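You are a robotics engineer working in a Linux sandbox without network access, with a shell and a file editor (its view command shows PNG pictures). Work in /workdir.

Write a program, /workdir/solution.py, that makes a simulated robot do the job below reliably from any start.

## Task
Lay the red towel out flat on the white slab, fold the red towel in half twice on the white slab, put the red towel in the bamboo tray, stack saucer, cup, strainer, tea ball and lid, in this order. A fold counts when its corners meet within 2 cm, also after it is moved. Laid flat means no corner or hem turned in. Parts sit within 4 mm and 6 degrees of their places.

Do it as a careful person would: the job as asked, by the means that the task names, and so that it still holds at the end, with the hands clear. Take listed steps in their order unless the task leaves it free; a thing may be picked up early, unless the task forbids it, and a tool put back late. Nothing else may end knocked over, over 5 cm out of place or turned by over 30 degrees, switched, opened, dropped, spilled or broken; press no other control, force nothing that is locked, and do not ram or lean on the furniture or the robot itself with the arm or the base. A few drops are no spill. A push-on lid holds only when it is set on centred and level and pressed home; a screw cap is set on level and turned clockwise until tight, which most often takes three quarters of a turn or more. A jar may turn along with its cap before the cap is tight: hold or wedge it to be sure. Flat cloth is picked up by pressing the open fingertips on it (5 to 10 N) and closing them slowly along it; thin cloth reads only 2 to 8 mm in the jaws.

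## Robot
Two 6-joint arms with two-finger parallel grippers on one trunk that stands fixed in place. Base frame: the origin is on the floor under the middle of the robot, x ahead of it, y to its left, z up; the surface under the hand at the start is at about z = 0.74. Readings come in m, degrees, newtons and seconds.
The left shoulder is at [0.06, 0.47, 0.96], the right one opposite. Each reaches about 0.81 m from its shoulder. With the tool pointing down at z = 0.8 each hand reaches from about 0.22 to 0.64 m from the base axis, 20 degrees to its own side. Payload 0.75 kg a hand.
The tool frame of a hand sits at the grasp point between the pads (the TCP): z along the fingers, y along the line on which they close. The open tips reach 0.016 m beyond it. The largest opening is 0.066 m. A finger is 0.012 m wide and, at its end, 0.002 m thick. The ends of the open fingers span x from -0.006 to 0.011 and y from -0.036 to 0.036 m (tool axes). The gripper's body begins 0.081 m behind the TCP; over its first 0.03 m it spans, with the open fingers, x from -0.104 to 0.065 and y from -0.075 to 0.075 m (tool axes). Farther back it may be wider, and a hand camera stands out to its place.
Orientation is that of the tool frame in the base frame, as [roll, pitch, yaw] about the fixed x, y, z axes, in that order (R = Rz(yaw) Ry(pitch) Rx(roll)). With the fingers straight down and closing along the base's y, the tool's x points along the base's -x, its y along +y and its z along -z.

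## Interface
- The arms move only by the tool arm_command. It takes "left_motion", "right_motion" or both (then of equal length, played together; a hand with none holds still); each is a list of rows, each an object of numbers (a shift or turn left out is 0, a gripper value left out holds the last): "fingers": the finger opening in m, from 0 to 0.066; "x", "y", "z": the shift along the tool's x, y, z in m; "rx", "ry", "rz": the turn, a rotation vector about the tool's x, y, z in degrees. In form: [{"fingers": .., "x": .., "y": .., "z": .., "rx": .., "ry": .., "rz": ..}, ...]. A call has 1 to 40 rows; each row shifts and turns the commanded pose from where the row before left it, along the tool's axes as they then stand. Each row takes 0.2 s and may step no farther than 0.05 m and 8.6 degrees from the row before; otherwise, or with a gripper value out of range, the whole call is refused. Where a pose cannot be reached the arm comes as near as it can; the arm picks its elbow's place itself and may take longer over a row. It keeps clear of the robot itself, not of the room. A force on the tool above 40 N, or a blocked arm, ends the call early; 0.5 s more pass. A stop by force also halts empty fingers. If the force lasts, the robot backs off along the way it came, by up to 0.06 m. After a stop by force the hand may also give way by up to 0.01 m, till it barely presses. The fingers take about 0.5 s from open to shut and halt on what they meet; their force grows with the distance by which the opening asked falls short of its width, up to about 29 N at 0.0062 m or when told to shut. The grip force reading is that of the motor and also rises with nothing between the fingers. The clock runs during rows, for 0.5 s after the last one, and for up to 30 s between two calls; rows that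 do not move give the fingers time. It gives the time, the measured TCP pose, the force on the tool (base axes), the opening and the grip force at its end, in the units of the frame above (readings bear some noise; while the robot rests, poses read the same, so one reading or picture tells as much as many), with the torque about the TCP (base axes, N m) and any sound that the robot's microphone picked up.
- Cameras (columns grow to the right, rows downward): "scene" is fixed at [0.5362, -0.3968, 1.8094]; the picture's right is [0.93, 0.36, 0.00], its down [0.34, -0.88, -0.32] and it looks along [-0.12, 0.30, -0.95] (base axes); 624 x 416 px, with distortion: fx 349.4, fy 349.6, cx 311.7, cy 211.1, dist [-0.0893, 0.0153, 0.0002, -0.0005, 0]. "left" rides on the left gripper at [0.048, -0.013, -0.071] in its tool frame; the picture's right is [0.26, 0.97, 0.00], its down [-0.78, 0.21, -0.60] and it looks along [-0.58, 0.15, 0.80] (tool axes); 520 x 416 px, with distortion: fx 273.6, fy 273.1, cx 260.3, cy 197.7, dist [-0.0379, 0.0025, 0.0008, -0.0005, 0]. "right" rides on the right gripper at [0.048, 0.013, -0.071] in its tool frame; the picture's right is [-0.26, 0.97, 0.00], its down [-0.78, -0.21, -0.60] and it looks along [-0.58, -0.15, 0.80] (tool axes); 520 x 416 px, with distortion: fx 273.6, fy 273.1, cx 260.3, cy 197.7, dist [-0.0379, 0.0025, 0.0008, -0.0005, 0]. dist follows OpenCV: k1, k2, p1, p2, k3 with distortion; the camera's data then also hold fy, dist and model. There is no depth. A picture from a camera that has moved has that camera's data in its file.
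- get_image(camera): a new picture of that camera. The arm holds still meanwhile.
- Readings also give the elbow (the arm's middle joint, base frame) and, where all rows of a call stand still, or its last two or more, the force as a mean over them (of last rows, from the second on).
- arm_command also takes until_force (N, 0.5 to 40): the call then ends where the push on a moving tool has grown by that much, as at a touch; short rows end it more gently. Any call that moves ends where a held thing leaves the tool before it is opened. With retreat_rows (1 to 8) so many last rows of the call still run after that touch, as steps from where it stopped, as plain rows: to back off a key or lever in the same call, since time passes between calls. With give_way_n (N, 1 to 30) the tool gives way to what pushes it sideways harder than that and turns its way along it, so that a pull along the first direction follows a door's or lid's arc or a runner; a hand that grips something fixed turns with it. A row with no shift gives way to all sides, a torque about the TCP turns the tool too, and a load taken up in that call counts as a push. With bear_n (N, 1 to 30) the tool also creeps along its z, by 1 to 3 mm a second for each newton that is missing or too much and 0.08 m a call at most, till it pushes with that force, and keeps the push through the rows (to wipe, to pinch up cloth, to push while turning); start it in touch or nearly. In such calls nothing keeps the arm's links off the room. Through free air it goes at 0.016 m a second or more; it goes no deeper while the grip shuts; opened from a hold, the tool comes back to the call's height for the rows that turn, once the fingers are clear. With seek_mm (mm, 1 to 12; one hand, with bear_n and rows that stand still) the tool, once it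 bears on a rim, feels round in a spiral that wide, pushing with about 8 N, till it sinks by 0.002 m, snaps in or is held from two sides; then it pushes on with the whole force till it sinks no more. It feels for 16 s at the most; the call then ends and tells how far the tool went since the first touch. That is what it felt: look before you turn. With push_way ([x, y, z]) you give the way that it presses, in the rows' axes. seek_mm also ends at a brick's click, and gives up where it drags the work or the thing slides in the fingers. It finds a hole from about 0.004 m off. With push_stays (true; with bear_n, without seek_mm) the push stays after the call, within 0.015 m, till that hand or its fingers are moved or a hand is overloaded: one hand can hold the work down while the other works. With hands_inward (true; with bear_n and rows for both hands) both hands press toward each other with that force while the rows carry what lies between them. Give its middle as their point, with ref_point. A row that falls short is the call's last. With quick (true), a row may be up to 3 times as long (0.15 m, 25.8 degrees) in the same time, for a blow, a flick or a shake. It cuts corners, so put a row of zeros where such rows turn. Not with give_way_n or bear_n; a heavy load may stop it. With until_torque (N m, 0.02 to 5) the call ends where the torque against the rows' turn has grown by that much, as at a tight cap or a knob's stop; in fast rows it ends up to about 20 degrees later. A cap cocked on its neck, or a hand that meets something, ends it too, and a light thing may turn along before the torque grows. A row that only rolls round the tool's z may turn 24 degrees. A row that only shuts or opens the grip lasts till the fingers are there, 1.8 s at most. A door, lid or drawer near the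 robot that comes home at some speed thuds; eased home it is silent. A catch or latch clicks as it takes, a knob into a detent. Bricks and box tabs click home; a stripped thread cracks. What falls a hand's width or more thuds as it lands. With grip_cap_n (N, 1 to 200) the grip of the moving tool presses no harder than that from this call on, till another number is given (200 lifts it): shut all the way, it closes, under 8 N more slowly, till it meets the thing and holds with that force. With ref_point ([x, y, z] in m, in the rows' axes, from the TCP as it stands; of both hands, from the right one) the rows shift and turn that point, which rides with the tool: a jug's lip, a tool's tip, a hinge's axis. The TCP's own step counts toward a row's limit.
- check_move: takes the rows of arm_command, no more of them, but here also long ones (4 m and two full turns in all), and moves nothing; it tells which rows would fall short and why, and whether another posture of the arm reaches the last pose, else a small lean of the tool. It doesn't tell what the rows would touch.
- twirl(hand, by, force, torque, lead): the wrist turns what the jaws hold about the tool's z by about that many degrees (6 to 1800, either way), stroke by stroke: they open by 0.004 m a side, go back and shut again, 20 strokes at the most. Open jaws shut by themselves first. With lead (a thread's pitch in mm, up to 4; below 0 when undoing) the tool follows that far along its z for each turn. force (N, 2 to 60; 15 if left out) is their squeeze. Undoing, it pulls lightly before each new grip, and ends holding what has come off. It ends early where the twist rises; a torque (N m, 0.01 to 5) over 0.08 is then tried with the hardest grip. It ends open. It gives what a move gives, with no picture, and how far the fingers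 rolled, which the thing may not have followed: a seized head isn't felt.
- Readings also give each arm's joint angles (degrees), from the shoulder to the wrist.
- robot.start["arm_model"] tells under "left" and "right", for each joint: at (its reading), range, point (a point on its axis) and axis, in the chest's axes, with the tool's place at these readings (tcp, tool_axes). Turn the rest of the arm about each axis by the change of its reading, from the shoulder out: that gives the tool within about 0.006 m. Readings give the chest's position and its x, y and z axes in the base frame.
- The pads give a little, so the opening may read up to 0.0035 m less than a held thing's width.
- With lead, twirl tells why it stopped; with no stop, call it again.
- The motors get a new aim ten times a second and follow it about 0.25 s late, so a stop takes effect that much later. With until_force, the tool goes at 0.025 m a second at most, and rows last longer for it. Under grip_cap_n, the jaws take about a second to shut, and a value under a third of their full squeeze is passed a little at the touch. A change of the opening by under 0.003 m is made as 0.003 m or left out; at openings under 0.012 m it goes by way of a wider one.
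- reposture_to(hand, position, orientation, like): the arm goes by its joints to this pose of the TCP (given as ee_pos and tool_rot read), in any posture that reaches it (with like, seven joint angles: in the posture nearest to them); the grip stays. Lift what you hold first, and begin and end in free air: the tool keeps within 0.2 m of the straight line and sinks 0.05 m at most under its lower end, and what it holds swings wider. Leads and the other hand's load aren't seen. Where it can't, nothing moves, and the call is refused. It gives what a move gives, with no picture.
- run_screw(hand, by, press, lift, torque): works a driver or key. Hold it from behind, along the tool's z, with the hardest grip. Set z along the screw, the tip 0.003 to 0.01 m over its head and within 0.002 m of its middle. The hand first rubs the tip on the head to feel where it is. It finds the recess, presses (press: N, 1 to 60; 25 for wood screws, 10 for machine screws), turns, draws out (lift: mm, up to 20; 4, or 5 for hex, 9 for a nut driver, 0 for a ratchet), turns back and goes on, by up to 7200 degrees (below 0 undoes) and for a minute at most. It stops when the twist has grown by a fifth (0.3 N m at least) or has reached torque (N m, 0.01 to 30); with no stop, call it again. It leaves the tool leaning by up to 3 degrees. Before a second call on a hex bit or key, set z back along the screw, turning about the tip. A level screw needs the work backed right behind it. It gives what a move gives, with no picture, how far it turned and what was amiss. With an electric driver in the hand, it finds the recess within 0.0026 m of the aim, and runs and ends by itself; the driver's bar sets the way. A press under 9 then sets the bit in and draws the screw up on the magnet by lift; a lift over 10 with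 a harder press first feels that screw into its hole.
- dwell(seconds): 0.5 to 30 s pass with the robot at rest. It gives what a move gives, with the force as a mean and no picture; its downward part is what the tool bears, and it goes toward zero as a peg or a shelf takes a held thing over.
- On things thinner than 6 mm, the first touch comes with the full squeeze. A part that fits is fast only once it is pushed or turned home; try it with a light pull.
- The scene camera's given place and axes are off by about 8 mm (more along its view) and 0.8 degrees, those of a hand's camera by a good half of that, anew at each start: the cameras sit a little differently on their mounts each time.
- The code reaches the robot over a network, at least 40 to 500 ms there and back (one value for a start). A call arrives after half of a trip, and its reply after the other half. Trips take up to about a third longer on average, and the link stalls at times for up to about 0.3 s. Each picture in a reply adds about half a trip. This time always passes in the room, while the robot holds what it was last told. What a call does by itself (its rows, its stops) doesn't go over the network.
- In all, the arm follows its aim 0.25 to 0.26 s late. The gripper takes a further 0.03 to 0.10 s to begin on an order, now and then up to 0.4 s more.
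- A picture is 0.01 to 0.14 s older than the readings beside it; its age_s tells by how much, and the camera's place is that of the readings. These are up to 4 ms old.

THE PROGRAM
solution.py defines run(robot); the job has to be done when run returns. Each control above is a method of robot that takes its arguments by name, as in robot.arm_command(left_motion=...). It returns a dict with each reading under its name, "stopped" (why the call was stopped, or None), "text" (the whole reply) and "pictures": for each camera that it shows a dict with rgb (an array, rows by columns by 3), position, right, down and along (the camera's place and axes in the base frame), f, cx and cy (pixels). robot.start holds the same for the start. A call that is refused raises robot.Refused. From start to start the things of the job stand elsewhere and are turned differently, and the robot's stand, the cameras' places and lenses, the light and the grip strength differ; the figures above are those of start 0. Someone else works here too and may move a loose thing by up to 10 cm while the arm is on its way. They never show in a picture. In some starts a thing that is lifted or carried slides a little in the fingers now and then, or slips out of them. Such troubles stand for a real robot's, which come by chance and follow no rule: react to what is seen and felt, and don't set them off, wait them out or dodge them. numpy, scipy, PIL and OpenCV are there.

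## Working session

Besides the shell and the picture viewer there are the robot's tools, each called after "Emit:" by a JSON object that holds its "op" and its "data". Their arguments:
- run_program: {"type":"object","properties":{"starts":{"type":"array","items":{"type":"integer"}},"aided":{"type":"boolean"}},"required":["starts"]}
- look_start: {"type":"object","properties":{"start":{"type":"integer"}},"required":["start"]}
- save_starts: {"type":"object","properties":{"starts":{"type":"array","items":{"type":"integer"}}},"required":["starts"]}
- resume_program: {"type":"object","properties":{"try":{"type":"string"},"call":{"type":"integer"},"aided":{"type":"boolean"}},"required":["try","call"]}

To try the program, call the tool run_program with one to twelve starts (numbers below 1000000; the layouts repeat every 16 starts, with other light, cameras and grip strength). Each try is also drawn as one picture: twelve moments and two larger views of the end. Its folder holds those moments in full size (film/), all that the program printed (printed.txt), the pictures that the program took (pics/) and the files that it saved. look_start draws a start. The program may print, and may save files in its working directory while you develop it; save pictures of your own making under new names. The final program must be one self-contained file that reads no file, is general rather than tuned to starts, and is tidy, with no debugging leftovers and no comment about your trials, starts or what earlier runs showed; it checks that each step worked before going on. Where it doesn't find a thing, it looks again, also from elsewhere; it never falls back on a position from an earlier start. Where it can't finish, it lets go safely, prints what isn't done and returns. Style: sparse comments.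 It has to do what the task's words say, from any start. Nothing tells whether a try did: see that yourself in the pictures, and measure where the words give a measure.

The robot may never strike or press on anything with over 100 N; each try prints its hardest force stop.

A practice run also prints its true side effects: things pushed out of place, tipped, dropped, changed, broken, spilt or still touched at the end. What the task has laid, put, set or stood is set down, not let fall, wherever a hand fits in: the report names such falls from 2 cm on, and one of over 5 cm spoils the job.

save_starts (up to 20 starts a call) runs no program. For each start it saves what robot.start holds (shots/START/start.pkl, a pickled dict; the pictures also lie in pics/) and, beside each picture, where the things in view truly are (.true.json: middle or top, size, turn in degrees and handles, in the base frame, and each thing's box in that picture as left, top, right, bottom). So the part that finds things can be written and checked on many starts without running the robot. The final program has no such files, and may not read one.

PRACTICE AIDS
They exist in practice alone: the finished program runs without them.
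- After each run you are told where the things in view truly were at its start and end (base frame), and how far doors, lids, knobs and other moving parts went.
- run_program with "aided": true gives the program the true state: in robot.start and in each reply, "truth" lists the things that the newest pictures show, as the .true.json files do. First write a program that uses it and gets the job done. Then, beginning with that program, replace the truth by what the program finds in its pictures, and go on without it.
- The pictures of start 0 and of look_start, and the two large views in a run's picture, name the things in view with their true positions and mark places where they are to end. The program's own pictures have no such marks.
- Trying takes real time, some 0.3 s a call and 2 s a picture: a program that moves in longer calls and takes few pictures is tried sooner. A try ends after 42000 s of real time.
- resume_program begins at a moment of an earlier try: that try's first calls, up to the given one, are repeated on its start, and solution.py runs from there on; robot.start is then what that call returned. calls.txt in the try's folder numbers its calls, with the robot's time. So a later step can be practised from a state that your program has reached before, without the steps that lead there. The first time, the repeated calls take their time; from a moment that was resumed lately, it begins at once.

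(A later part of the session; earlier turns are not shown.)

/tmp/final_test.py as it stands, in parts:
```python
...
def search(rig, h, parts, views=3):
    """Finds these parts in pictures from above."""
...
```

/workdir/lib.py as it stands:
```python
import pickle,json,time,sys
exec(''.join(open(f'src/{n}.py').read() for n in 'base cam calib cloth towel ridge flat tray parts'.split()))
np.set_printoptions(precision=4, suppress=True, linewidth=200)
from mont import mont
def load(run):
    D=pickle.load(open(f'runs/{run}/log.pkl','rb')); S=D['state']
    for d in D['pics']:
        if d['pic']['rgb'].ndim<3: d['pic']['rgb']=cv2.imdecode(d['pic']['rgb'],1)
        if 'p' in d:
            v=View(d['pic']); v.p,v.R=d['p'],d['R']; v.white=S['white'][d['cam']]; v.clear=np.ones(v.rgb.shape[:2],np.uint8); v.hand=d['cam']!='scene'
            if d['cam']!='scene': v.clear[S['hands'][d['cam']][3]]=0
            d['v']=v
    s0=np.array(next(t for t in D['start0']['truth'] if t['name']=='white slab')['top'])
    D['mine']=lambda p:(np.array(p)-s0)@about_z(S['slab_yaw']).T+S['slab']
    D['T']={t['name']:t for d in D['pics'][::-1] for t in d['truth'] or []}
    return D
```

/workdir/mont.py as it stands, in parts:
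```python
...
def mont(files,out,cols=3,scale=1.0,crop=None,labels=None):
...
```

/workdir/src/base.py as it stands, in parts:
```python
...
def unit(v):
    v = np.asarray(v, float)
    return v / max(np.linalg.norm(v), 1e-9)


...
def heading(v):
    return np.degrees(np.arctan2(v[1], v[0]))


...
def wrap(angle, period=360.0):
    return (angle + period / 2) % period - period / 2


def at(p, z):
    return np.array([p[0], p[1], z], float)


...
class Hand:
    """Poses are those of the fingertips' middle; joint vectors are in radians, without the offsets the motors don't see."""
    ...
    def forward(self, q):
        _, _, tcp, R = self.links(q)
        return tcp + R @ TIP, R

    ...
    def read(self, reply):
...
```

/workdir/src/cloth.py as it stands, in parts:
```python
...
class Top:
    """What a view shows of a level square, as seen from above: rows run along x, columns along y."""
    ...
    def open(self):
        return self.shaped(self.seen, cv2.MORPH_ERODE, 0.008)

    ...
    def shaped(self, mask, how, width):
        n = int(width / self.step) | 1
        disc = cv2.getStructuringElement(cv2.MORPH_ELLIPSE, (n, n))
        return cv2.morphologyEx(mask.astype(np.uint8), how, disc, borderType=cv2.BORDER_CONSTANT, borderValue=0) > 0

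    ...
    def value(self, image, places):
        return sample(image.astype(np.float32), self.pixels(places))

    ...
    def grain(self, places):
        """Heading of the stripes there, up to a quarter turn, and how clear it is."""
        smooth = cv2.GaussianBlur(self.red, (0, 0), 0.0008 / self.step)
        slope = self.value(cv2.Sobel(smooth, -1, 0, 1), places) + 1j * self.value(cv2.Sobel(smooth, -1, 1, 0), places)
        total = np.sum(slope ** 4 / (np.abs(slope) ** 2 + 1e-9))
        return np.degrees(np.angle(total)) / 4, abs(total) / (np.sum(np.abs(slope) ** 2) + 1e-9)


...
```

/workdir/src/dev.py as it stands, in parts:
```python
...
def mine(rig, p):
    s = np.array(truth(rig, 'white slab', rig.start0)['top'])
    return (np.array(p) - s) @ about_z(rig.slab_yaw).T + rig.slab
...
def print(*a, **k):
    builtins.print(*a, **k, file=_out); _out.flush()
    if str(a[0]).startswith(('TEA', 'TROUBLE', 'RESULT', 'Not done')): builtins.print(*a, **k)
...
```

```bash
cd /workdir; python3 tl.py 174; cat tl.py; cat zz.py
```

```text
174s100: h45 T40(2:11,0:2) h41 T42(2:28,0:2) T33(2:28,3:22) =0.78 s6 s1 i s1 i s1 i i sh-8(-5) sh-5(-3) FLAT@403 T4/12 F134 X:folded@498
       h22 h32 X:end_of@617
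       h38 T39(3:1,1:50) h45 T43(3:2,1:6) T33(3:1,2:14) =0.82 s6 s1 i s1 i i sh-1(-4) sh-3(-6) FLAT@958 T6/6 T14 T14
174s101: h38 T43(0:22,2:29) T33(3:39,2:29) =0.84 s6 s6 s1 s3 TURN =0.89 s6 s0 TURN =0.87 s6 s1 s1 i i sh-5(-3) FLAT@703 T7/3 F73 X:folded@828
       h42 T35(2:16,0:49) h40 T42(2:16,0:27) T33(2:15,3:23) =0.72 s6 s6 s0 TURN =0.89 s6 s1 i i sh-2(1) FLAT@1293 T13/2 F46 X:folded@1416
       h39 T40(0:20,2:50) h45 T43(0:20,2:32) T33(0:21,1:21) =0.88 s6 s1 s1 i i sh-1(-1) FLAT@1775 T5/13 F126 X:folded@1896
       X:put_towel_away@1899
174s102: h41 T42(0:27,2:56) T28(3:6,2:56) =0.77 s6 s6 s6 s1 s3 TURN =0.85 s6 s2 s2 s2 TURN =0.92 s6 s1 s1 i i i i sh-3(1) FLAT@618 T5/3 T21 T11
174s103: h45 T43(0:14,2:26) T30(3:20,2:25) =0.92 s3 s2 TURN =0.71 s6 s6 s2 s2 TURN =0.91 s6 i i i sh7(8) sh-0(3) sh-0(3) FLAT@537 T6/4 F101 X:folded@639
       h40 T38(2:36,0:52) h41 T43(2:35,0:11) T31(2:34,3:20) =0.80 s1 s0 s1 s0 i i sh-9(-7) sh-7(-5) FLAT@981 T5/12 F106 X:folded@1084
       h22 h22 h32 X:end_of@1275
       h41 T33(1:52,0:12) h36 T36(1:51,0:15) h43 T43(2:21,0:16) T35(1:50,0:16) =0.77 s6 s6 s1 s1 i i sh4(4) sh-2(0) FLAT@1664 T14/4 X:second_fold@1734
       TURN =0.79 s6 s2 s2 i s3 i i sh-2(0) FLAT@1949 T2/5 T21 T12
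174s92: h45 T42(2:7,0:30) T29(2:6,3:28) =0.83 s1 s1 s0 s2 s2 TURN =0.90 s6 i s1 i i sh0(-0) sh-1(-1) FLAT@464 T3/3 T20 F15 X:folded@611
       h41 T38(0:21,2:49) h44 T43(0:20,2:22) T37(0:32,2:21) =0.29 X:flatten@815
       h40 T33(3:49,1:54) h34 T37(0:38,2:9) h45 T43(0:25,2:9) T31(3:29,2:10) =0.80 s1 s2 s1 s3 TURN =0.87 s6 s2 s0 TURN =0.91 s6 s1 i i sh2(6) sh-3(2) FLAT@1496 T9/5 T29 T22
174s93: h24 h44 T43(2:18,0:15) T32(2:18,3:6) =1.01 i s1 i i sh-4(-3) FLAT@303 T6/9 X:second_fold@383
       TURN =0.88 s6 s1 s1 i s1 i s2 i i sh2(1) sh-3(-1) FLAT@717 T4/10 T48 T37
174s94: h45 T43(0:26,2:39) T31(3:13,2:40) =0.99 s3 TURN =0.90 s6 s2 i i i i sh-6(-5) FLAT@343 T6/10 F20 X:folded@449
       h22 h32 X:end_of@600
       h23 h36 T36(3:20,1:61) h40 T36(3:23,2:30) h34 T36(0:14,2:21) h45 T43(0:14,2:38) T31(0:13,1:27) =0.87 s6 i i i s2 i i i s2 i i i TURN =0.89 s6 s3 TURN =0.86 s6 s2 s2 i i i s2 i i i TURN =0.92 s6 s1 s3 i i sh-4(-1) FLAT@1660 T5/3 F35 X:folded@1764
       h38 T40(2:25,0:40) h45 T43(2:25,0:31) T35(2:25,3:4) =0.98 s1 i i sh-2(-5) FLAT@1994 T10/6 T21 F22 X:folded@2120
       X:put_towel_away@2123
174s95: h39 T37(2:85,0:22) h45 T43(2:17,0:22) X:facing@186
       =0.46 h45 T40(1:24,3:14) h41 T42(1:30,3:9) X:facing@322
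       =1.19 X:ease@336
       h45 T38(2:21,0:33) h42 T40(2:21,0:33) X:facing@494
       =0.59 h45 T42(1:19,3:21) X:facing@573
       =1.15 X:ease@587
       h45 T40(2:19,0:24) h42 T42(2:27,0:23) X:facing@719
       =0.57 h43 T32(1:22,0:21) h38 T41(2:17,0:23) X:facing@854
       =1.14 X:ease@868
       h44 T37(1:51,3:15) h40 T33(1:46,0:40) h39 T36(2:15,0:40) h37 T37(2:15,0:19) X:facing@1103
       =0.49 h42 T42(1:5,3:19) X:facing@1181
       =1.22 X:ease@1195
       h45 T36(2:48,0:25) h42 T38(2:47,0:14) h45 T43(2:19,0:15) X:facing@1384
       =0.58 h38 T29(1:12,0:28) h41 T43(2:22,0:28) X:facing@1549
       =1.18 X:ease@1563
       h37 T32(1:23,0:25) h43 T43(2:20,0:24) X:facing@1693
       X:put_towel_away@1704
174s96: h45 T38(0:21,2:26) h38 T40(0:20,2:24) h38 T43(0:33,2:25) T32(3:32,2:24) =0.78 s6 s3 s3 TURN =0.88 s6 i s2 i i i i sh-3(-4) FLAT@649 T9/5 F158 X:folded@773
       h39 T42(1:24,3:45) T31(1:21,0:29) =0.87 s6 i s1 i i sh-10(-11) sh-4(-7) FLAT@1106 T5/5 F129 X:folded@1249
       h39 T36(0:28,2:46) h39 T43(0:27,2:26) T31(0:27,1:22) =0.92 s1 i i i sh-4(-3) FLAT@1611 T4/8 T19 T12
174s97: h45 T34(3:27,1:29) h36 T34(0:16,1:28) h38 T34(0:18,1:60) h36 T39(3:15,1:64) T34(0:28,1:64) =0.66 s6 TURN =0.85 s6 s1 s3 i s2 i i sh-15(-12) sh-5(-1) FLAT@551 T8/11 F228 X:folded@660
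       h41 T38(2:19,0:53) h45 T42(2:20,0:18) X:draw@822
       =0.41 h39 T36(0:16,2:29) h37 T37(0:32,2:40) h38 T42(0:31,2:7) T31(0:28,1:19) =0.76 s6 s1 s0 TURN =0.87 s6 s1 i i i i sh-7(-8) FLAT@1353 T13/9 F153 X:folded@1447
       h39 T36(2:26,0:58) h42 T43(2:27,0:20) T31(2:27,3:20) =0.81 s6 s1 s6 s2 i s1 i s0 i TURN =0.86 s6 s1 i i i s1 i i i s1 i i i TURN
174s98: h45 T43(2:9,0:28) T32(2:9,3:13) =0.54 X:flatten@161
       h45 T40(2:9,0:18) h41 T41(2:10,0:32) T34(2:10,3:13) =0.44 X:flatten@338
       h45 T42(1:14,3:18) T30(1:14,0:8) =1.05 X:flatten@492
       h43 T34(2:8,3:4) h34 T34(2:7,3:4) h39 T37(2:8,0:5) h38 T38(2:11,0:4) T30(1:24,0:4) =0.39 X:flatten@781
       h40 T34(2:8,0:8) h37 T36(2:23,0:8) h39 T39(2:9,0:23) T34(2:27,3:10) =0.79 s6 s6 s1 s0 TURN =0.90 s6 s1 i i i i sh1(-1) sh-7(-4) FLAT@1276 T8/8 F175/211 X:folded@1404
       h41 T39(0:15,2:51) h45 T43(0:15,2:6) T33(0:15,1:16) =1.16 X:flatten@1585
       h42 T37(3:31,1:6) h36 T34(3:23,1:30) h39 T41(3:23,1:13) T31(0:13,1:13) =0.82 s6 s2 s2 i i i s2 s1 s0 i i i TURN =0.91 s6
174s99: h32 X:end_of@96
       h39 T38(1:16,3:21) h45 T43(1:17,3:30) T34(2:25,3:32) =0.88 s6 s2 i i sh-1(-4) FLAT@408 T4/5 X:second_fold@479
       TURN =0.58 s6 X:flatten@634
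       h37 T33(1:69,3:30) h41 T38(1:63,3:17) h41 T40(1:23,3:17) T32(2:19,3:18) =0.69 s6 s2 s3 s6 s2 i s2 i i sh-1(-0) sh-5(-3) FLAT@1102 T3/4 F118 X:folded@1205
       h27 h44 T42(3:24,1:26) T30(3:18,2:19) =0.94 s1 s1 i s1 i s0 i i sh-1(-0) FLAT@1580 T5/2 T20 T12
import sys,glob,re
for pat in sys.argv[1:]:
  for f in sorted(glob.glob(f'runs/{pat}*/mine.txt')):
    s=f[5:8]+'s'+f[14:-9]+':'; first=False
    for l in open(f):
        w=l.split()
        if not w: continue
        if w[0]=='hangs': s+=' h'+w[1][2:4]
        elif w[0]=='taut': s+=' T'+w[1][2:4]+'('+','.join(a+':'+b for a,b in re.findall(r'T c(\d) (\d+)',l))+')'; first=True
        elif w[0]=='sheet' and first: s+=' ='+w[1][:4]; first=False
        elif w[0]=='HEM': s+=' s'+w[1]
        elif w[0]=='iron': s+=' i'
        elif w[0]=='shear': s+=' sh'+w[1]
        elif w[0]=='TURN': s+=' TURN'; first=True
        elif w[0]=='FLAT': s+=' FLAT@%d'%float(w[-1])
        elif w[0]=='CHECK': s+=' '+w[1][0]
        elif w[0]=='FOLD':
            m=re.search(r'cross (\d+) (\d+) all (\d+)',l); s+=m and (m[3] if int(m[3])<300 else m[1]+'/'+m[2]) or ''
        elif w[0]=='FAILED': s+=' X:%s@%d\n      '%(re.findall(r"'(\w+) \d+'",l)[-1],float(w[-1]))
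    print(s.rstrip())
exec(open('lib.py').read())
# zz.py run:i,j ... : big top views centred on the towel
import os
ims=[];lab=[]
for a in sys.argv[1:]:
    r,ks=a.split(':');D=load(r)
    for k in ks.split(','):
        for i in ([int(k)] if k.lstrip('-').isdigit() else [i for i,d in enumerate(D['pics']) if d['tag']==k and d['cam']=='scene']):
            d=D['pics'][i];t=next(t for t in d['truth'] if t['name']=='red towel')
            top=Top(d['v'],at(D['mine'](t['centre']),D['state']['table']+0.001),float(os.environ.get('H',0.23)),float(os.environ.get('ST',0.0011)))
            im=np.ascontiguousarray(np.clip(top.rgb*225,0,255).astype(np.uint8)[...,::-1])
            for c in D['mine'](t['own_corners']): cv2.circle(im,tuple(int(v) for v in top.pixels(c)),3,(0,255,0),1)
            n=len(im);cut=float(os.environ.get('CUT',0.13));ims.append(im[::-1,::-1][int(n*cut):int(n*(1-cut))]);lab.append('%s #%d %s %.2f'%(r[:3]+r[9:].join('s '),i,d['tag'],t['lies_open']))
mont(ims,'v/m.png',int(os.environ.get('C',3)),1,labels=lab)
```

```bash
cd /workdir; cut -c1-220 runs/174_start95/mine.txt | head -70
```

```text
   tray [ 0.4855 -0.3603  0.7594] -17.0 0.92
   tray [ 0.488  -0.3654  0.7594] -16.0 0.87
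   tray [ 0.4024 -0.5076  0.7594] -94.5 0.94
   tray [ 0.3994 -0.5145  0.7594] -94.5 0.85
  [flatten #17 t=55] [[613, 265, 2], [553, 137, 1], [635, 26, 1], [643, 229, 1]] open 0.22 top 0.815
   sheet 0.226 yaw -8 [135. 159. 133. 140.] [148. 229. 154. 214.] [35. 13. 16. 16.] [150. 193.] 122
   end [0.5406 0.0924] T c1 46
  pinch left [0.5622 0.0963] tilt 19 down [ 3.4 -3.   7.4] shut [ 4.9 -2.4  6.9] gap 0.0029 33.0 (0.0029, 33.0) t 76.1
  hangs 0.390 T 0.345
   end [ 0.4795 -0.053 ] T c0 7
  pinch right [ 0.4827 -0.0312] tilt 10 down [2.8 3.  6.2] shut [0.7 4.5 2.4] gap 0.002 33.1 (0.002, 33.1) t 108.9
  taut 0.379 ['T c2 85', 'T c0 22']
  hangs 0.450 T 0.412
   end [0.4605 0.027 ] T c2 3
  pinch left [0.4798 0.0163] tilt 11 down [3.3 1.8 1.1] shut [4.1 1.6 1.2] gap 0.0025 31.7 (0.0034, 3.4) t 165.7
  taut 0.434 ['T c2 17', 'T c0 22']
  [take_long_edge #29 t=184] [[311, -227, 30], [421, 125, 1], [303, 225, 20], [523, -81, 9]] open 0.44 top 0.777
FAILED Slip() ['flatten 1563', 'take_long_edge 1350', 'take_end 1237', 'hover 957', 'facing 951'] 186.1
   tray [ 0.4018 -0.5085  0.7594] -94.5 0.94
   tray [ 0.3994 -0.5144  0.7594] -95.0 0.85
  [flatten #32 t=200] [[308, -229, 14], [421, 125, 1], [304, 218, 1], [523, -81, 9]] open 0.46 top 0.77
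   sheet 0.469 yaw 15 [136.  54.  66. 136.] [203. -64.  20.  64.] [ 6. 33.  6. 21.] [155.  14.] 136
  pinch right [ 0.5042 -0.0774] tilt 5 down [ 0.1 -2.1  1.6] shut [1.1 0.7 1.6] gap 0.0022 32.9 (0.0022, 32.9) t 215.7
  hangs 0.452 T 0.445
   end [0.3415 0.052 ] T c1 21
  pinch left [0.3593 0.039 ] tilt 0 down [-1.8 -0.7  0.6] shut [ 1.7 -0.3  0.3] gap 0.0018 33.3 (0.0018, 33.3) t 247.0
  taut 0.403 ['T c1 24', 'T c3 14']
  hangs 0.414 T 0.370
   end [ 0.4545 -0.067 ] T c3 2
  pinch right [ 0.4546 -0.045 ] tilt 0 down [0.6 3.6 6.9] shut [1.1 6.5 7.5] gap 0.002 33.0 (0.002, 33.0) t 301.8
  taut 0.422 ['T c1 30', 'T c3 9']
  [take_long_edge #43 t=320] [[503, -89, 17], [311, 197, 28], [506, 98, 6], [310, -211, 19]] open 0.53 top 0.78
FAILED Slip() ['flatten 1563', 'take_long_edge 1350', 'take_end 1237', 'hover 957', 'facing 951'] 322.1
   tray [ 0.4008 -0.509   0.7594] -94.5 0.94
   tray [ 0.3993 -0.5144  0.7594] -95.5 0.85
  [flatten #46 t=336] [[502, -93, 17], [296, 186, 18], [505, 93, 7], [319, -206, 15]] open 0.56 top 0.767
   sheet 1.196 yaw -66 [112. 136. 125. 119.] [-225.  363. -282.  157.] [95.  4. 15.  7.] [-243.  209.] 246
   sheet 0.598 yaw 8 [136. 125. 119. 112.] [243. -27.  37.  30.] [ 4. 15.  7. 95.] [89. 12.] 179
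FAILED Trouble('the left hand does not reach [1.   0.11 0.81]') ['flatten 1562', 'take_top_layer 1262', 'peel 1116', 'pinch 1074', 'move 1064', 'poses 1058', 'ease 184'] 336.5
   tray [ 0.4018 -0.5085  0.7594] -94.5 0.94
   tray [ 0.3994 -0.5144  0.7594] -95.0 0.84
  [flatten #49 t=342] [[502, -93, 17], [296, 186, 18], [505, 93, 7], [319, -206, 15]] open 0.56 top 0.767
   sheet 0.598 yaw 8 [131. 126. 121. 112.] [239. -21.  37.  30.] [ 5. 18.  7. 96.] [87. 13.] 177
  pinch right [ 0.4832 -0.0885] tilt 0 down [3.5 3.2 9.7] shut [4.8 3.3 8.4] gap 0.0 25.7 (0.0, 25.7) t 364.9
  pinch left [0.4839 0.0895] tilt 0 down [ 1.5 -2.3  1. ] shut [ 2.2 -2.1  2.8] gap 0.002 31.1 (0.002, 31.1) t 387.0
  hangs 0.452 T 0.461
   end [0.3255 0.01  ] T c0 62
  pinch right [0.3469 0.0153] tilt 0 down [-0.3  1.6  1.9] shut [2.1 0.8 2.2] gap 0.0027 33.4 (0.0027, 33.4) t 424.2
  taut 0.383 ['T c2 21', 'T c0 33']
  hangs 0.426 T 0.359
   end [0.4285 0.055 ] T c2 15
  pinch left [0.4317 0.0332] tilt 0 down [ 0.8  1.9 -0.6] shut [ 5.6  3.2 -1.1] gap 0.0081 14.6 (0.0081, 14.6) t 475.2
  taut 0.406 ['T c2 21', 'T c0 33']
  [take_long_edge #60 t=492] [[335, -228, 7], [483, 112, 1], [315, 208, 35], [477, -126, 2]] open 0.51 top 0.785
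FAILED Slip() ['flatten 1563', 'take_long_edge 1350', 'take_end 1237', 'hover 957', 'facing 951'] 494.2
   tray [ 0.4018 -0.5085  0.7594] -94.5 0.94
   tray [ 0.4004 -0.514   0.7594] -95.5 0.85
  [flatten #63 t=508] [[347, -232, 15], [483, 111, 1], [313, 220, 12], [477, -126, 2]] open 0.56 top 0.762
   sheet 0.595 yaw -5 [129. 103. 109. 121.] [ 52. -38. 208.  10.] [16. 14.  7. 75.] [110.  -9.] 165
  pinch right [ 0.4547 -0.1131] tilt 0 down [1.1 3.  2.1] shut [2.6 3.  1.6] gap 0.0022 33.1 (0.0022, 33.1) t 523.1
  hangs 0.452 T 0.424
   end [0.3675 0.055 ] T c1 18
  pinch left [0.3819 0.0384] tilt 0 down [ 2.  -1.8  0.4] shut [ 2.1 -4.1  1.7] gap 0.0025 33.5 (0.0025, 33.5) t 552.7
  taut 0.428 ['T c1 19', 'T c3 21']
  [take_long_edge #69 t=570] [[495, -89, 12], [298, 209, 17], [490, 91, 10], [323, -200, 33]] open 0.53 top 0.775
FAILED Slip() ['flatten 1563', 'take_long_edge 1350', 'take_end 1237', 'hover 957', 'facing 951'] 573.3
   tray [ 0.4008 -0.509   0.7594] -94.5 0.94
   tray [ 0.3993 -0.5144  0.7594] -95.5 0.85
  [flatten #72 t=587] [[494, -98, 12], [312, 176, 29], [479, 72, 11], [328, -226, 22]] open 0.54 top 0.775
   sheet 1.155 yaw -50 [111. 130. 136. 126.] [-193.  343. -254.  168.] [84. 10. 31.  5.] [-219.  199.] 249
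```

```bash
cd /workdir; cat lib.py; cat > q1.py <<'E'
exec(open('lib.py').read())
D=load('174_start95'); d=D['pics'][46]
top=Top(d['v'],D['state']['slab']+[0,-0.1,0.001],0.56,0.002)
im=np.ascontiguousarray(np.clip(top.rgb*225,0,255).astype(np.uint8)[...,::-1])
m=im.copy(); m[top.cloth]=(0,255,0)
mont([im[::-1,::-1],m[::-1,::-1]],'v/m.png',2,1)
E
python3 q1.py
```

```text
import pickle,json,time,sys
exec(''.join(open(f'src/{n}.py').read() for n in 'base cam calib cloth towel ridge flat tray parts'.split()))
np.set_printoptions(precision=4, suppress=True, linewidth=200)
from mont import mont
def load(run):
    D=pickle.load(open(f'runs/{run}/log.pkl','rb')); S=D['state']
    for d in D['pics']:
        if d['pic']['rgb'].ndim<3: d['pic']['rgb']=cv2.imdecode(d['pic']['rgb'],1)
        if 'p' in d:
            v=View(d['pic']); v.p,v.R=d['p'],d['R']; v.white=S['white'][d['cam']]; v.clear=np.ones(v.rgb.shape[:2],np.uint8); v.hand=d['cam']!='scene'
            if d['cam']!='scene': v.clear[S['hands'][d['cam']][3]]=0
            d['v']=v
    s0=np.array(next(t for t in D['start0']['truth'] if t['name']=='white slab')['top'])
    D['mine']=lambda p:(np.array(p)-s0)@about_z(S['slab_yaw']).T+S['slab']
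    D['T']={t['name']:t for d in D['pics'][::-1] for t in d['truth'] or []}
    return D
```

View /workdir/v/m.png

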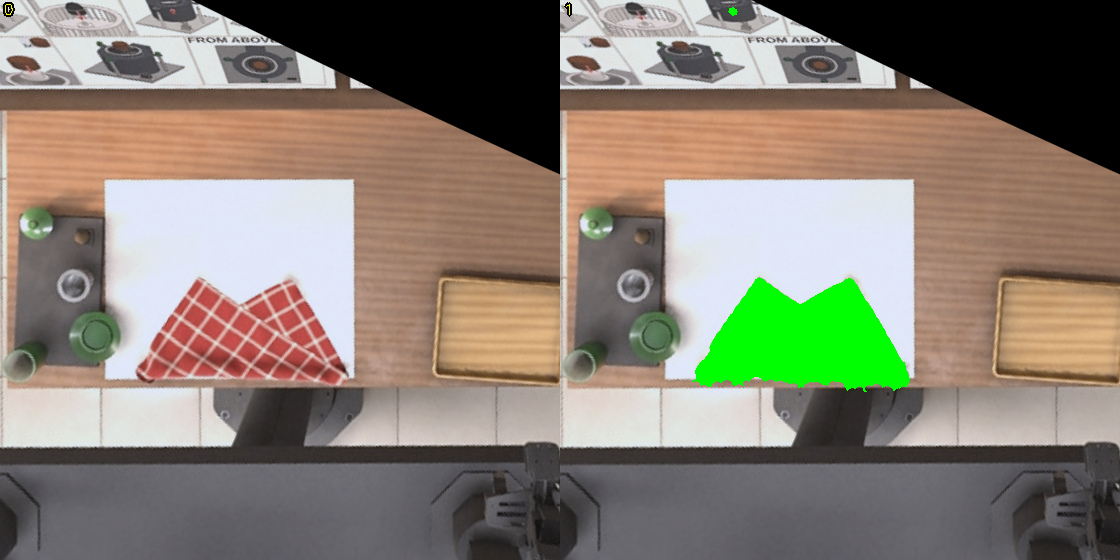

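```bash
cd /workdir; cut -c1-200 runs/174_start99/mine.txt | head -14; echo; grep -n -B12 -A4 "end_of" runs/174_start94/mine.txt | cut -c1-200; echo;  grep -n -B12 -A4 "end_of" runs/174_start103/mine.txt | cut -c1-200
```

```text
   tray [ 0.4419 -0.4094  0.758 ] -6.5 0.75
   tray [ 0.4439 -0.4107  0.758 ] -6.0 0.88
   tray [ 0.3635 -0.5035  0.758 ] -94.0 0.84
   tray [ 0.365  -0.5121  0.758 ] -94.0 0.88
  [flatten #17 t=53] [[532, 205, 1], [465, 86, 1], [539, -19, 1], [597, 159, 1]] open 0.22 top 0.809
   sheet 0.221 yaw -14 [138. 149. 116. 104.] [138. 216. 166. 199.] [21. 16.  5. 15.] [154. 201.] 126
  pinch right [0.4589 0.0656] tilt 26 down [4.4 3.2 4.9] shut [4.5 3.5 7.3] gap 0.0046 20.2 (0.0056, 6.3) t 76.4
  hangs 0.320 T 0.092
FAILED Slip() ['flatten 1562', 'take_diagonal 1326', 'take_end 1237', 'end_of 1200'] 96.4
   tray [ 0.3623 -0.5072  0.758 ] -94.5 0.85
   tray [ 0.3639 -0.5129  0.758 ] -94.5 0.87
  [flatten #23 t=120] [[452, -78, 1], [316, -60, 1], [349, -149, 1], [475, -80, 1]] open 0.21 top 0.821
   sheet 0.194 yaw -43 [ 99. 122. 113. 128.] [ 85. 284.  95. 287.] [15. 17. 20.  8.] [ 76. 289.] 188
  pinch right [ 0.4674 -0.0794] tilt 0 down [2.6 2.8 5. ] shut [2.1 3.4 3.6] gap 0.0028 25.8 (0.0032, 4.0) t 140.9

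109-pinched t=483 pairs 12 16 cross 6 20 all 20 [[11, 43, 17], [1, 40, 11], [15, 31, 1], [14, 38, 15]] hands [-478, 278, 288] [2, 2, 5] 0.066 0.0033
110-   grip [32.0]
111-   down right [-0.   0.   2.1] tilt 4
112-   shut [(0.0059, 4.8)]
113-pinched t=514 pairs 11 21 cross 17 20 all 25 [[3, 42, 10], [-7, 39, 11], [8, 32, 1], [15, 35, 21]] hands [-478, 278, 288] [4, -12, 4] 0.066 0.0029
114-   grip [32.0]
115-  pinch right [ 0.3193 -0.1278] tilt 0 down [1.9 2.8 1.2] shut [1.9 5.7 1.9] gap 0.0042 31.6 (0.0066, 5.0) t 537.0
116-  hangs 0.220 T 0.127
117-  [take_diagonal #91 t=563] [[468, -43, 1], [468, -41, 1], [444, -33, 1], [540, -54, 1]] open 0.17 top 0.792
118-   end [ 0.4659 -0.0057] T c2 35
119-  pinch left [ 0.4732 -0.0264] tilt 20 down [ 0.2 -2.1  7. ] shut [ 0.3 -2.5  6.9] gap 0.007 16.9 (0.007, 16.9) t 580.1
120-  hangs 0.320 T 0.052
121:FAILED Slip() ['flatten 1562', 'take_diagonal 1326', 'take_end 1237', 'end_of 1200'] 600.0
122-   tray [ 0.362  -0.51    0.7571] -94.5 0.83
123-   tray [ 0.3621 -0.5171  0.7571] -94.5 0.86
124-  [flatten #98 t=619] [[325, 78, 1], [322, 40, 1], [298, 40, 1], [359, 79, 1]] open 0.17 top 0.801
125-   sheet 0.350 yaw -82 [118. 135. 120. 129.] [ 24. 191. 107. 203.] [ 8. 23.  3. 16.] [ 38. 196.] 120

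253-pinched t=1135 pairs 16 35 cross 100 90 all 101 [[38, 45, 1], [39, 46, 17], [-49, 63, 5], [-60, 30, 1]] hands [-481, 277, 284] [-9, 3, 6] 0.0657 0.0
254-   grip [24.8]
255-  pinch right [ 0.3321 -0.1173] tilt 0 down [0.8 0.  2.1] shut [2.3 1.5 2.3] gap 0.0036 33.1 (0.0048, 6.1) t 1159.6
256-  hangs 0.220 T 0.137
257-  [take_diagonal #168 t=1190] [[423, -2, 5], [509, 10, 7], [404, -15, 12], [412, -35, 1]] open 0.22 top 0.799
258-   end [ 0.4242 -0.0035] T c0 4
259-  pinch left [ 0.4307 -0.0245] tilt 11 down [ 0.7 -0.9  3.3] shut [-0.4 -4.9  4.8] gap 0.0036 33.0 (0.0036, 33.0) t 1208.2
260-  hangs 0.220 T 0.088
261-  [take_diagonal #171 t=1239] [[552, 200, 1], [523, 96, 2], [567, 188, 44], [528, 182, 4]] open 0.2 top 0.798
262-   end [0.4822 0.0035] T c1 101
263-  pinch right [0.4946 0.0217] tilt 21 down [2.6 2.6 6.9] shut [ 5.7  4.  13.5] gap 0.0059 21.7 (0.0067, 11.6) t 1255.2
264-  hangs 0.320 T 0.098
265:FAILED Slip() ['flatten 1562', 'take_diagonal 1326', 'take_end 1237', 'end_of 1200'] 1275.6
266-   tray [ 0.3677 -0.5129  0.7615] -94.5 0.64
267-   tray [ 0.3604 -0.5163  0.7615] -95.5 0.88
268-  [flatten #177 t=1295] [[450, -12, 1], [365, -91, 8], [457, -83, 1], [447, -6, 3]] open 0.19 top 0.795
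269-   sheet 0.188 yaw 12 [112. 115. 116.  93.] [115. 269.  80. 315.] [12. 27.  8. 15.] [ 90. 284.] 188
```

```bash
cd /workdir; cut -c1-200 runs/174_start98/mine.txt | head -42; cat raw.py hp.py
```

```text
   tray [ 0.4652 -0.364   0.7575] 10.5 0.78
   tray [ 0.4648 -0.368   0.7575] 11.0 0.86
   tray [ 0.3643 -0.5103  0.7575] -94.5 0.74
   tray [ 0.3628 -0.5173  0.7575] -95.0 0.9
  [flatten #17 t=53] [[612, 283, 2], [543, 157, 1], [582, 44, 1], [678, 235, 1]] open 0.23 top 0.807
   sheet 0.269 yaw -16 [107.  15.  97. 139.] [108. 139. 204. 193.] [23. 38.  6. 33.] [131. 172.] 156
  pinch left [0.5848 0.0667] tilt 24 down [ 2.1 -1.   7.2] shut [2.7 0.7 5.7] gap 0.0024 27.0 (0.0024, 27.0) t 68.4
  hangs 0.452 T 0.452
   end [ 0.3105 -0.006 ] T c0 1
  pinch right [0.3214 0.0131] tilt 0 down [-0.7  1.7  0.5] shut [ 1.5  1.6 -1.1] gap 0.0019 27.2 (0.0019, 27.2) t 103.4
  taut 0.430 ['T c2 9', 'T c0 28']
  [take_long_edge #23 t=121] [[250, -210, 40], [419, 109, 2], [270, 214, 8], [455, -51, 11]] open 0.54 top 0.78
   end [ 0.4515 -0.0551] T c3 13
  pinch right [ 0.4311 -0.0469] tilt 0 down [-1.2 -0.8  0.1] shut [1.6 2.2 0.8] gap 0.0031 23.1 (0.0048, 3.5) t 139.9
  taut 0.323 ['T c2 9', 'T c3 13']
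  [smooth #26 t=162] [[542, -178, 1], [346, -8, 3], [292, 145, 5], [283, -173, 8]] open 0.53 top 0.769
   sheet 0.542 yaw 21 [165.  73.  81. 100.] [222.  33.  14. -17.] [ 3. 14.  4. 33.] [109.  34.] 230
  [flatten #27 t=162] [[542, -178, 1], [346, -8, 3], [292, 145, 5], [283, -173, 8]] open 0.53 top 0.769
   sheet 0.542 yaw 21 [164.  70.  80. 100.] [225.  34.  15. -20.] [ 3. 14.  4. 33.] [110.  33.] 228
FAILED Slip() ['flatten 1571'] 161.7
   tray [ 0.3619 -0.5125  0.7575] -95.0 0.84
   tray [ 0.3636 -0.5168  0.7575] -95.0 0.89
  [flatten #30 t=166] [[542, -178, 1], [346, -8, 3], [292, 145, 5], [283, -173, 8]] open 0.53 top 0.769
   sheet 0.542 yaw 21 [165.  71.  81. 102.] [221.  34.  15. -17.] [ 4. 14.  4. 33.] [109.  33.] 230
  pinch right [ 0.5248 -0.1626] tilt 0 down [-2.2  0.1 -0.1] shut [2.4 2.2 3. ] gap 0.0019 26.7 (0.0019, 26.7) t 183.8
  hangs 0.452 T 0.453
   end [0.2925 0.013 ] T c2 33
  pinch left [0.3118 0.0024] tilt 0 down [-1.3 -0.6 -0.1] shut [ 2.8 -2.4  0.5] gap 0.0036 26.9 (0.0036, 26.9) t 226.1
  taut 0.403 ['T c2 9', 'T c0 18']
  hangs 0.417 T 0.354
   end [ 0.3935 -0.019 ] T c0 14
  pinch right [ 0.4095 -0.004 ] tilt 1 down [-2.2  0.6 -1.5] shut [ 0.5  1.5 -0.3] gap 0.0024 27.4 (0.0024, 27.4) t 278.0
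  taut 0.417 ['T c2 10', 'T c0 32']
  [take_long_edge #40 t=295] [[257, -206, 46], [411, 130, 9], [259, 221, 20], [474, -75, 1]] open 0.5 top 0.786
   end [ 0.4725 -0.0731] T c3 2
  pinch right [ 0.4512 -0.0676] tilt 0 down [1.  1.6 4.9] shut [0.9 2.3 3.2] gap 0.0022 26.5 (0.0022, 26.5) t 315.8
  taut 0.341 ['T c2 10', 'T c3 13']
  [smooth #43 t=338] [[515, -120, 1], [371, 22, 20], [335, 186, 3], [283, -183, 19]] open 0.43 top 0.781
   sheet 0.449 yaw 20 [102. 137.  92.  97.] [205.  50.  25.  27.] [21.  6.  7. 39.] [142.  36.] 172
  [flatten #44 t=338] [[515, -120, 1], [371, 22, 20], [335, 186, 3], [283, -183, 19]] open 0.43 top 0.781
   sheet 0.449 yaw 20 [ 97. 137.  93.  97.] [205.  50.  24.  27.] [22.  6.  6. 39.] [142.  36.] 171
FAILED Slip() ['flatten 1571'] 338.3
import pickle,sys,os,cv2
from mont import mont
# raw.py run:tag,tag|i ... : raw pictures
ims=[];lab=[];W=int(os.environ.get('W',380))
for a in sys.argv[1:]:
    r,ks=a.split(':');D=pickle.load(open(f'runs/{r}/log.pkl','rb'))
    for k in ks.split(','):
        for i in ([int(k)] if k.lstrip('-').isdigit() else [i for i,d in enumerate(D['pics']) if d['tag']==k and d['cam']!='scene']):
            d=D['pics'][i];im=d['pic']['rgb']
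            if im.ndim<3: im=cv2.imdecode(im,1)
            im=im[...,::-1] if d['cam']=='scene' else im[::-1,::-1,::-1]
            ims.append(cv2.resize(im,(W,W*4//5),interpolation=cv2.INTER_AREA));lab.append('%s #%d %s'%(r[:3]+r[9:].join('s '),i,d['tag']))
mont(ims,'v/m.png',int(os.environ.get('C',4)),1,labels=lab)
import pickle,cv2,sys,os
from mont import mont
ims=[];lab=[]
for a in sys.argv[1:]:
    r,ks=a.split(':');D=pickle.load(open(f'runs/{r}/log.pkl','rb'))
    for i,d in enumerate(D['pics']):
        if d['cam']!='scene' and d['tag'] in ks.split(',') or str(i) in ks.split(','):
            im=cv2.imdecode(d['pic']['rgb'],1)[:,:,::-1]
            ims.append((im[::-1,::-1] if d['cam']!='scene' else im[:,52:572]).copy());lab.append('%s #%d %s %s'%(r[:3]+'s'+r[9:],i,d['tag'],d['cam']))
mont(ims,'v/m.png',int(os.environ.get('C',2)),float(os.environ.get('S',1)),labels=lab)
```

```bash
cd /workdir; cat > sc.py <<'E'
import pickle,sys,os,cv2
from mont import mont
# sc.py run:tags|idx : enlarged middle of raw scene pictures
ims=[];lab=[]
for a in sys.argv[1:]:
    r,ks=a.split(':');D=pickle.load(open(f'runs/{r}/log.pkl','rb'))
    for i,d in enumerate(D['pics']):
        if d['cam']=='scene' and d['tag'] in ks.split(',') or str(i) in ks.split(','):
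            im=cv2.imdecode(d['pic']['rgb'],1)[:,:,::-1]
            im=cv2.resize(im[110:300,200:440],None,fx=2.1,fy=2.1,interpolation=cv2.INTER_CUBIC) if d['cam']=='scene' else cv2.resize(im[::-1,::-1],(504,399))
            ims.append(im.copy());lab.append('%s #%d %s'%(r[:3]+'s'+r[9:],i,d['tag']))
mont(ims,'v/m.png',int(os.environ.get('C',3)),1,labels=lab)
E
python3 sc.py 174_start98:22,23,25,26,42,43
```

```text
(no output)
```

View /workdir/v/m.png

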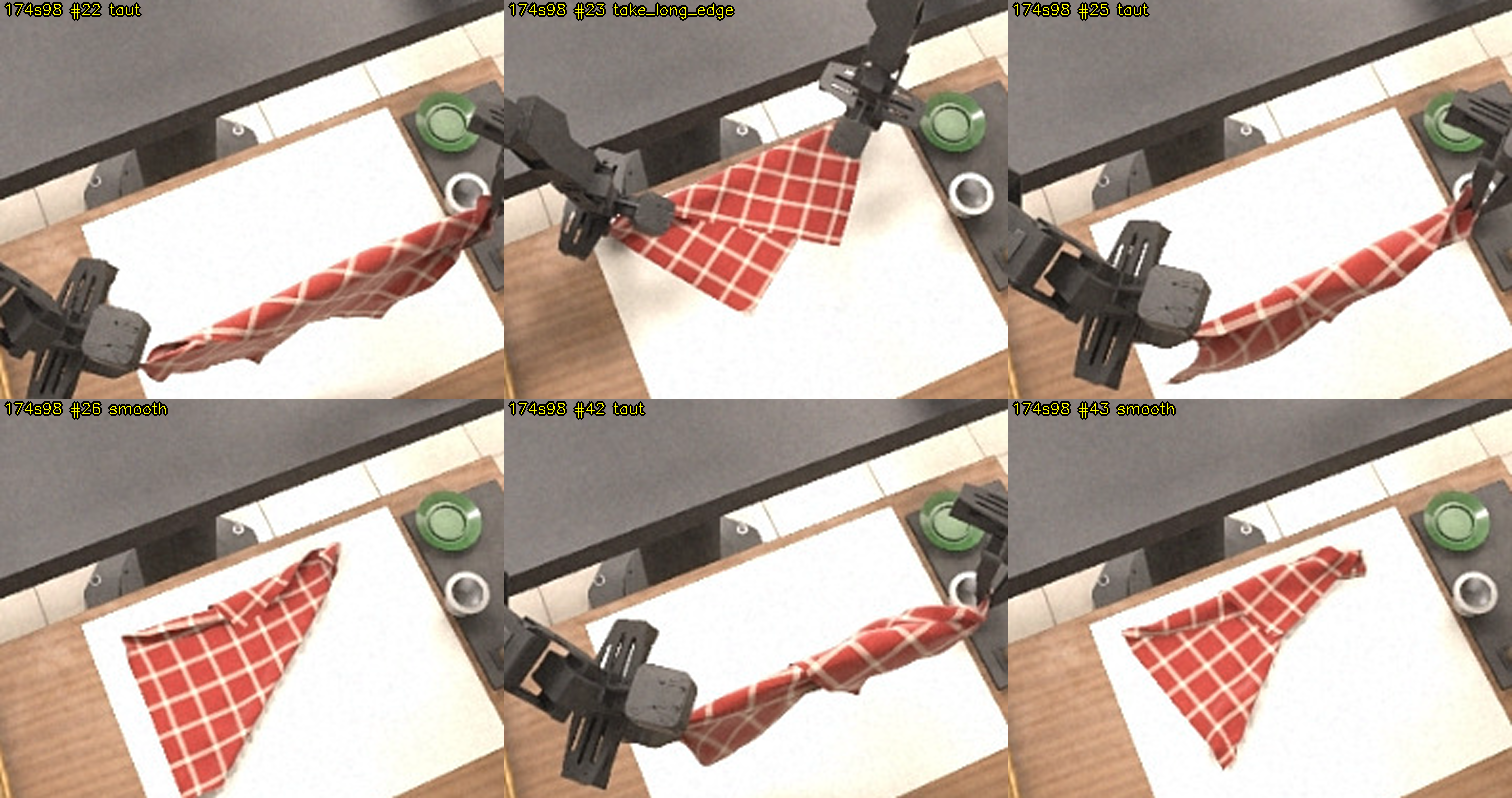

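```bash
cd /workdir; cat > q2.py <<'E'
exec(open('lib.py').read())
import glob,re,builtins
P=builtins.print
out=[]
for f in sorted(glob.glob('runs/1[4-7]*/mine.txt')):
    txt=open(f).read()
    if '[take_long_edge' not in txt: continue
    r=f.split('/')[1]
    try: D=load(r)
    except Exception as e: continue
    S=D['state']; H={n:Hand(n,D['start0']) for n in ('left','right')}
    for m in re.finditer(r'\[take_long_edge #(\d+)[^\n]*\n((?:[^\n]*\n){0,9})',txt):
        i=int(m[1]); d=D['pics'][i]
        sh=re.search(r'sheet ([\d.]+)',m[2]); who=re.search(r'pinch (\w+)',m[2])
        if not sh or not who or 'FAILED' in m[2].split('sheet')[0]: continue
        tips={}
        for n,h in H.items():
            h.offset,h.shift=S['hands'][n][:2]; tips[n]=h.forward(d['q'][n]+h.offset)[0]
        top=Top(d['v'],at((tips['left']+tips['right'])/2+[0.1,0,0],S['table']+0.001),0.26,0.002)
        out.append(dict(run=r,i=i,top=dict(top.__dict__),tips=tips,share=float(sh[1]),who=who[1]))
pickle.dump(out,open('peaks.pkl','wb')); P(len(out), sorted(round(o['share'],2) for o in out)[:30])
E
time python3 q2.py
```

```text
181 [0.3, 0.36, 0.39, 0.4, 0.4, 0.41, 0.42, 0.44, 0.44, 0.45, 0.45, 0.45, 0.46, 0.48, 0.5, 0.5, 0.54, 0.55, 0.56, 0.62, 0.62, 0.62, 0.63, 0.63, 0.64, 0.65, 0.65, 0.65, 0.65, 0.66]
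real	0m18.672s
user	0m17.290s
sys	0m1.289s
```

```bash
cd /workdir; cat > q3.py <<'E'
exec(open('lib.py').read())
O=pickle.load(open('peaks.pkl','rb'))
ims=[];lab=[]
for o in O:
    top=Top.__new__(Top); top.__dict__.update(o['top'])
    tips={1:o['tips']['left'],-1:o['tips']['right']}
    middle=at((tips[1]+tips[-1])/2,top.origin[2]); P=top.points
    peaks={s:P[np.argmax(P@unit([1,0.6*s,0]))] for s in tips}
    g=top.grain(middle + np.mgrid[0.05:0.125:0.002, -0.045:0.045:0.002, 0:1].reshape(3, -1).T)[0]
    old={s:abs(wrap(g-heading(peaks[s]-tips[-s]),90)) for s in tips}
    # depth inside each flap's long edge
    depth={s:-s*np.cross(unit(at(peaks[s]-tips[-s],0)),P-peaks[s])[:,2]*-1 for s in tips}
    ahead=(P-middle)[:,0]>0.035
    both=P[(depth[1]>0.008)&(depth[-1]>0.008)&ahead]
    own={s:P[(depth[s]>0.008)&(depth[-s]<-0.008)&(top.value(top.shaped(top.cloth,cv2.MORPH_ERODE,0.016),P)>0.9)] for s in tips}
    G=top.grain(both)[0]
    new={s:abs(wrap(G-top.grain(own[s])[0],90)) if len(own[s]) else 45 for s in tips}
    mid={s:abs(wrap(G-heading(peaks[s]-tips[-s]),90)) for s in tips}
    o['old'],o['new'],o['mid']=old[-1]-old[1],new[-1]-new[1],mid[-1]-mid[1]
    if o['share']<0.6 or o['old']*o['new']<0 or o['mid']*o['new']<0 or abs(o['new'])<8:
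        im=np.ascontiguousarray(np.clip(top.rgb*225,0,255).astype(np.uint8)[...,::-1])
        ims.append(cv2.resize(im[::-1,::-1][40:190],None,fx=1.45,fy=1.45,interpolation=cv2.INTER_CUBIC)); lab.append('%s %s %.2f o%.0f n%.0f m%.0f'%(o['run'][:3]+'s'+o['run'][9:],o['who'][0],o['share'],o['old'],o['new'],o['mid']))
print(len(ims)); mont(ims[:28],'v/m.png',4,1,labels=lab)
print(np.percentile([abs(o['old']) for o in O],[2,5,10,50]),np.percentile([abs(o['new']) for o in O],[2,5,10,50]),np.percentile([abs(o['mid']) for o in O],[2,5,10,50]))
E
python3 q3.py
```

```text
46
[ 2.1344  4.0873 10.7399 24.0993] [ 1.369   3.0113  4.8295 17.3004] [ 1.8451  7.5631 12.0767 23.7431]
```

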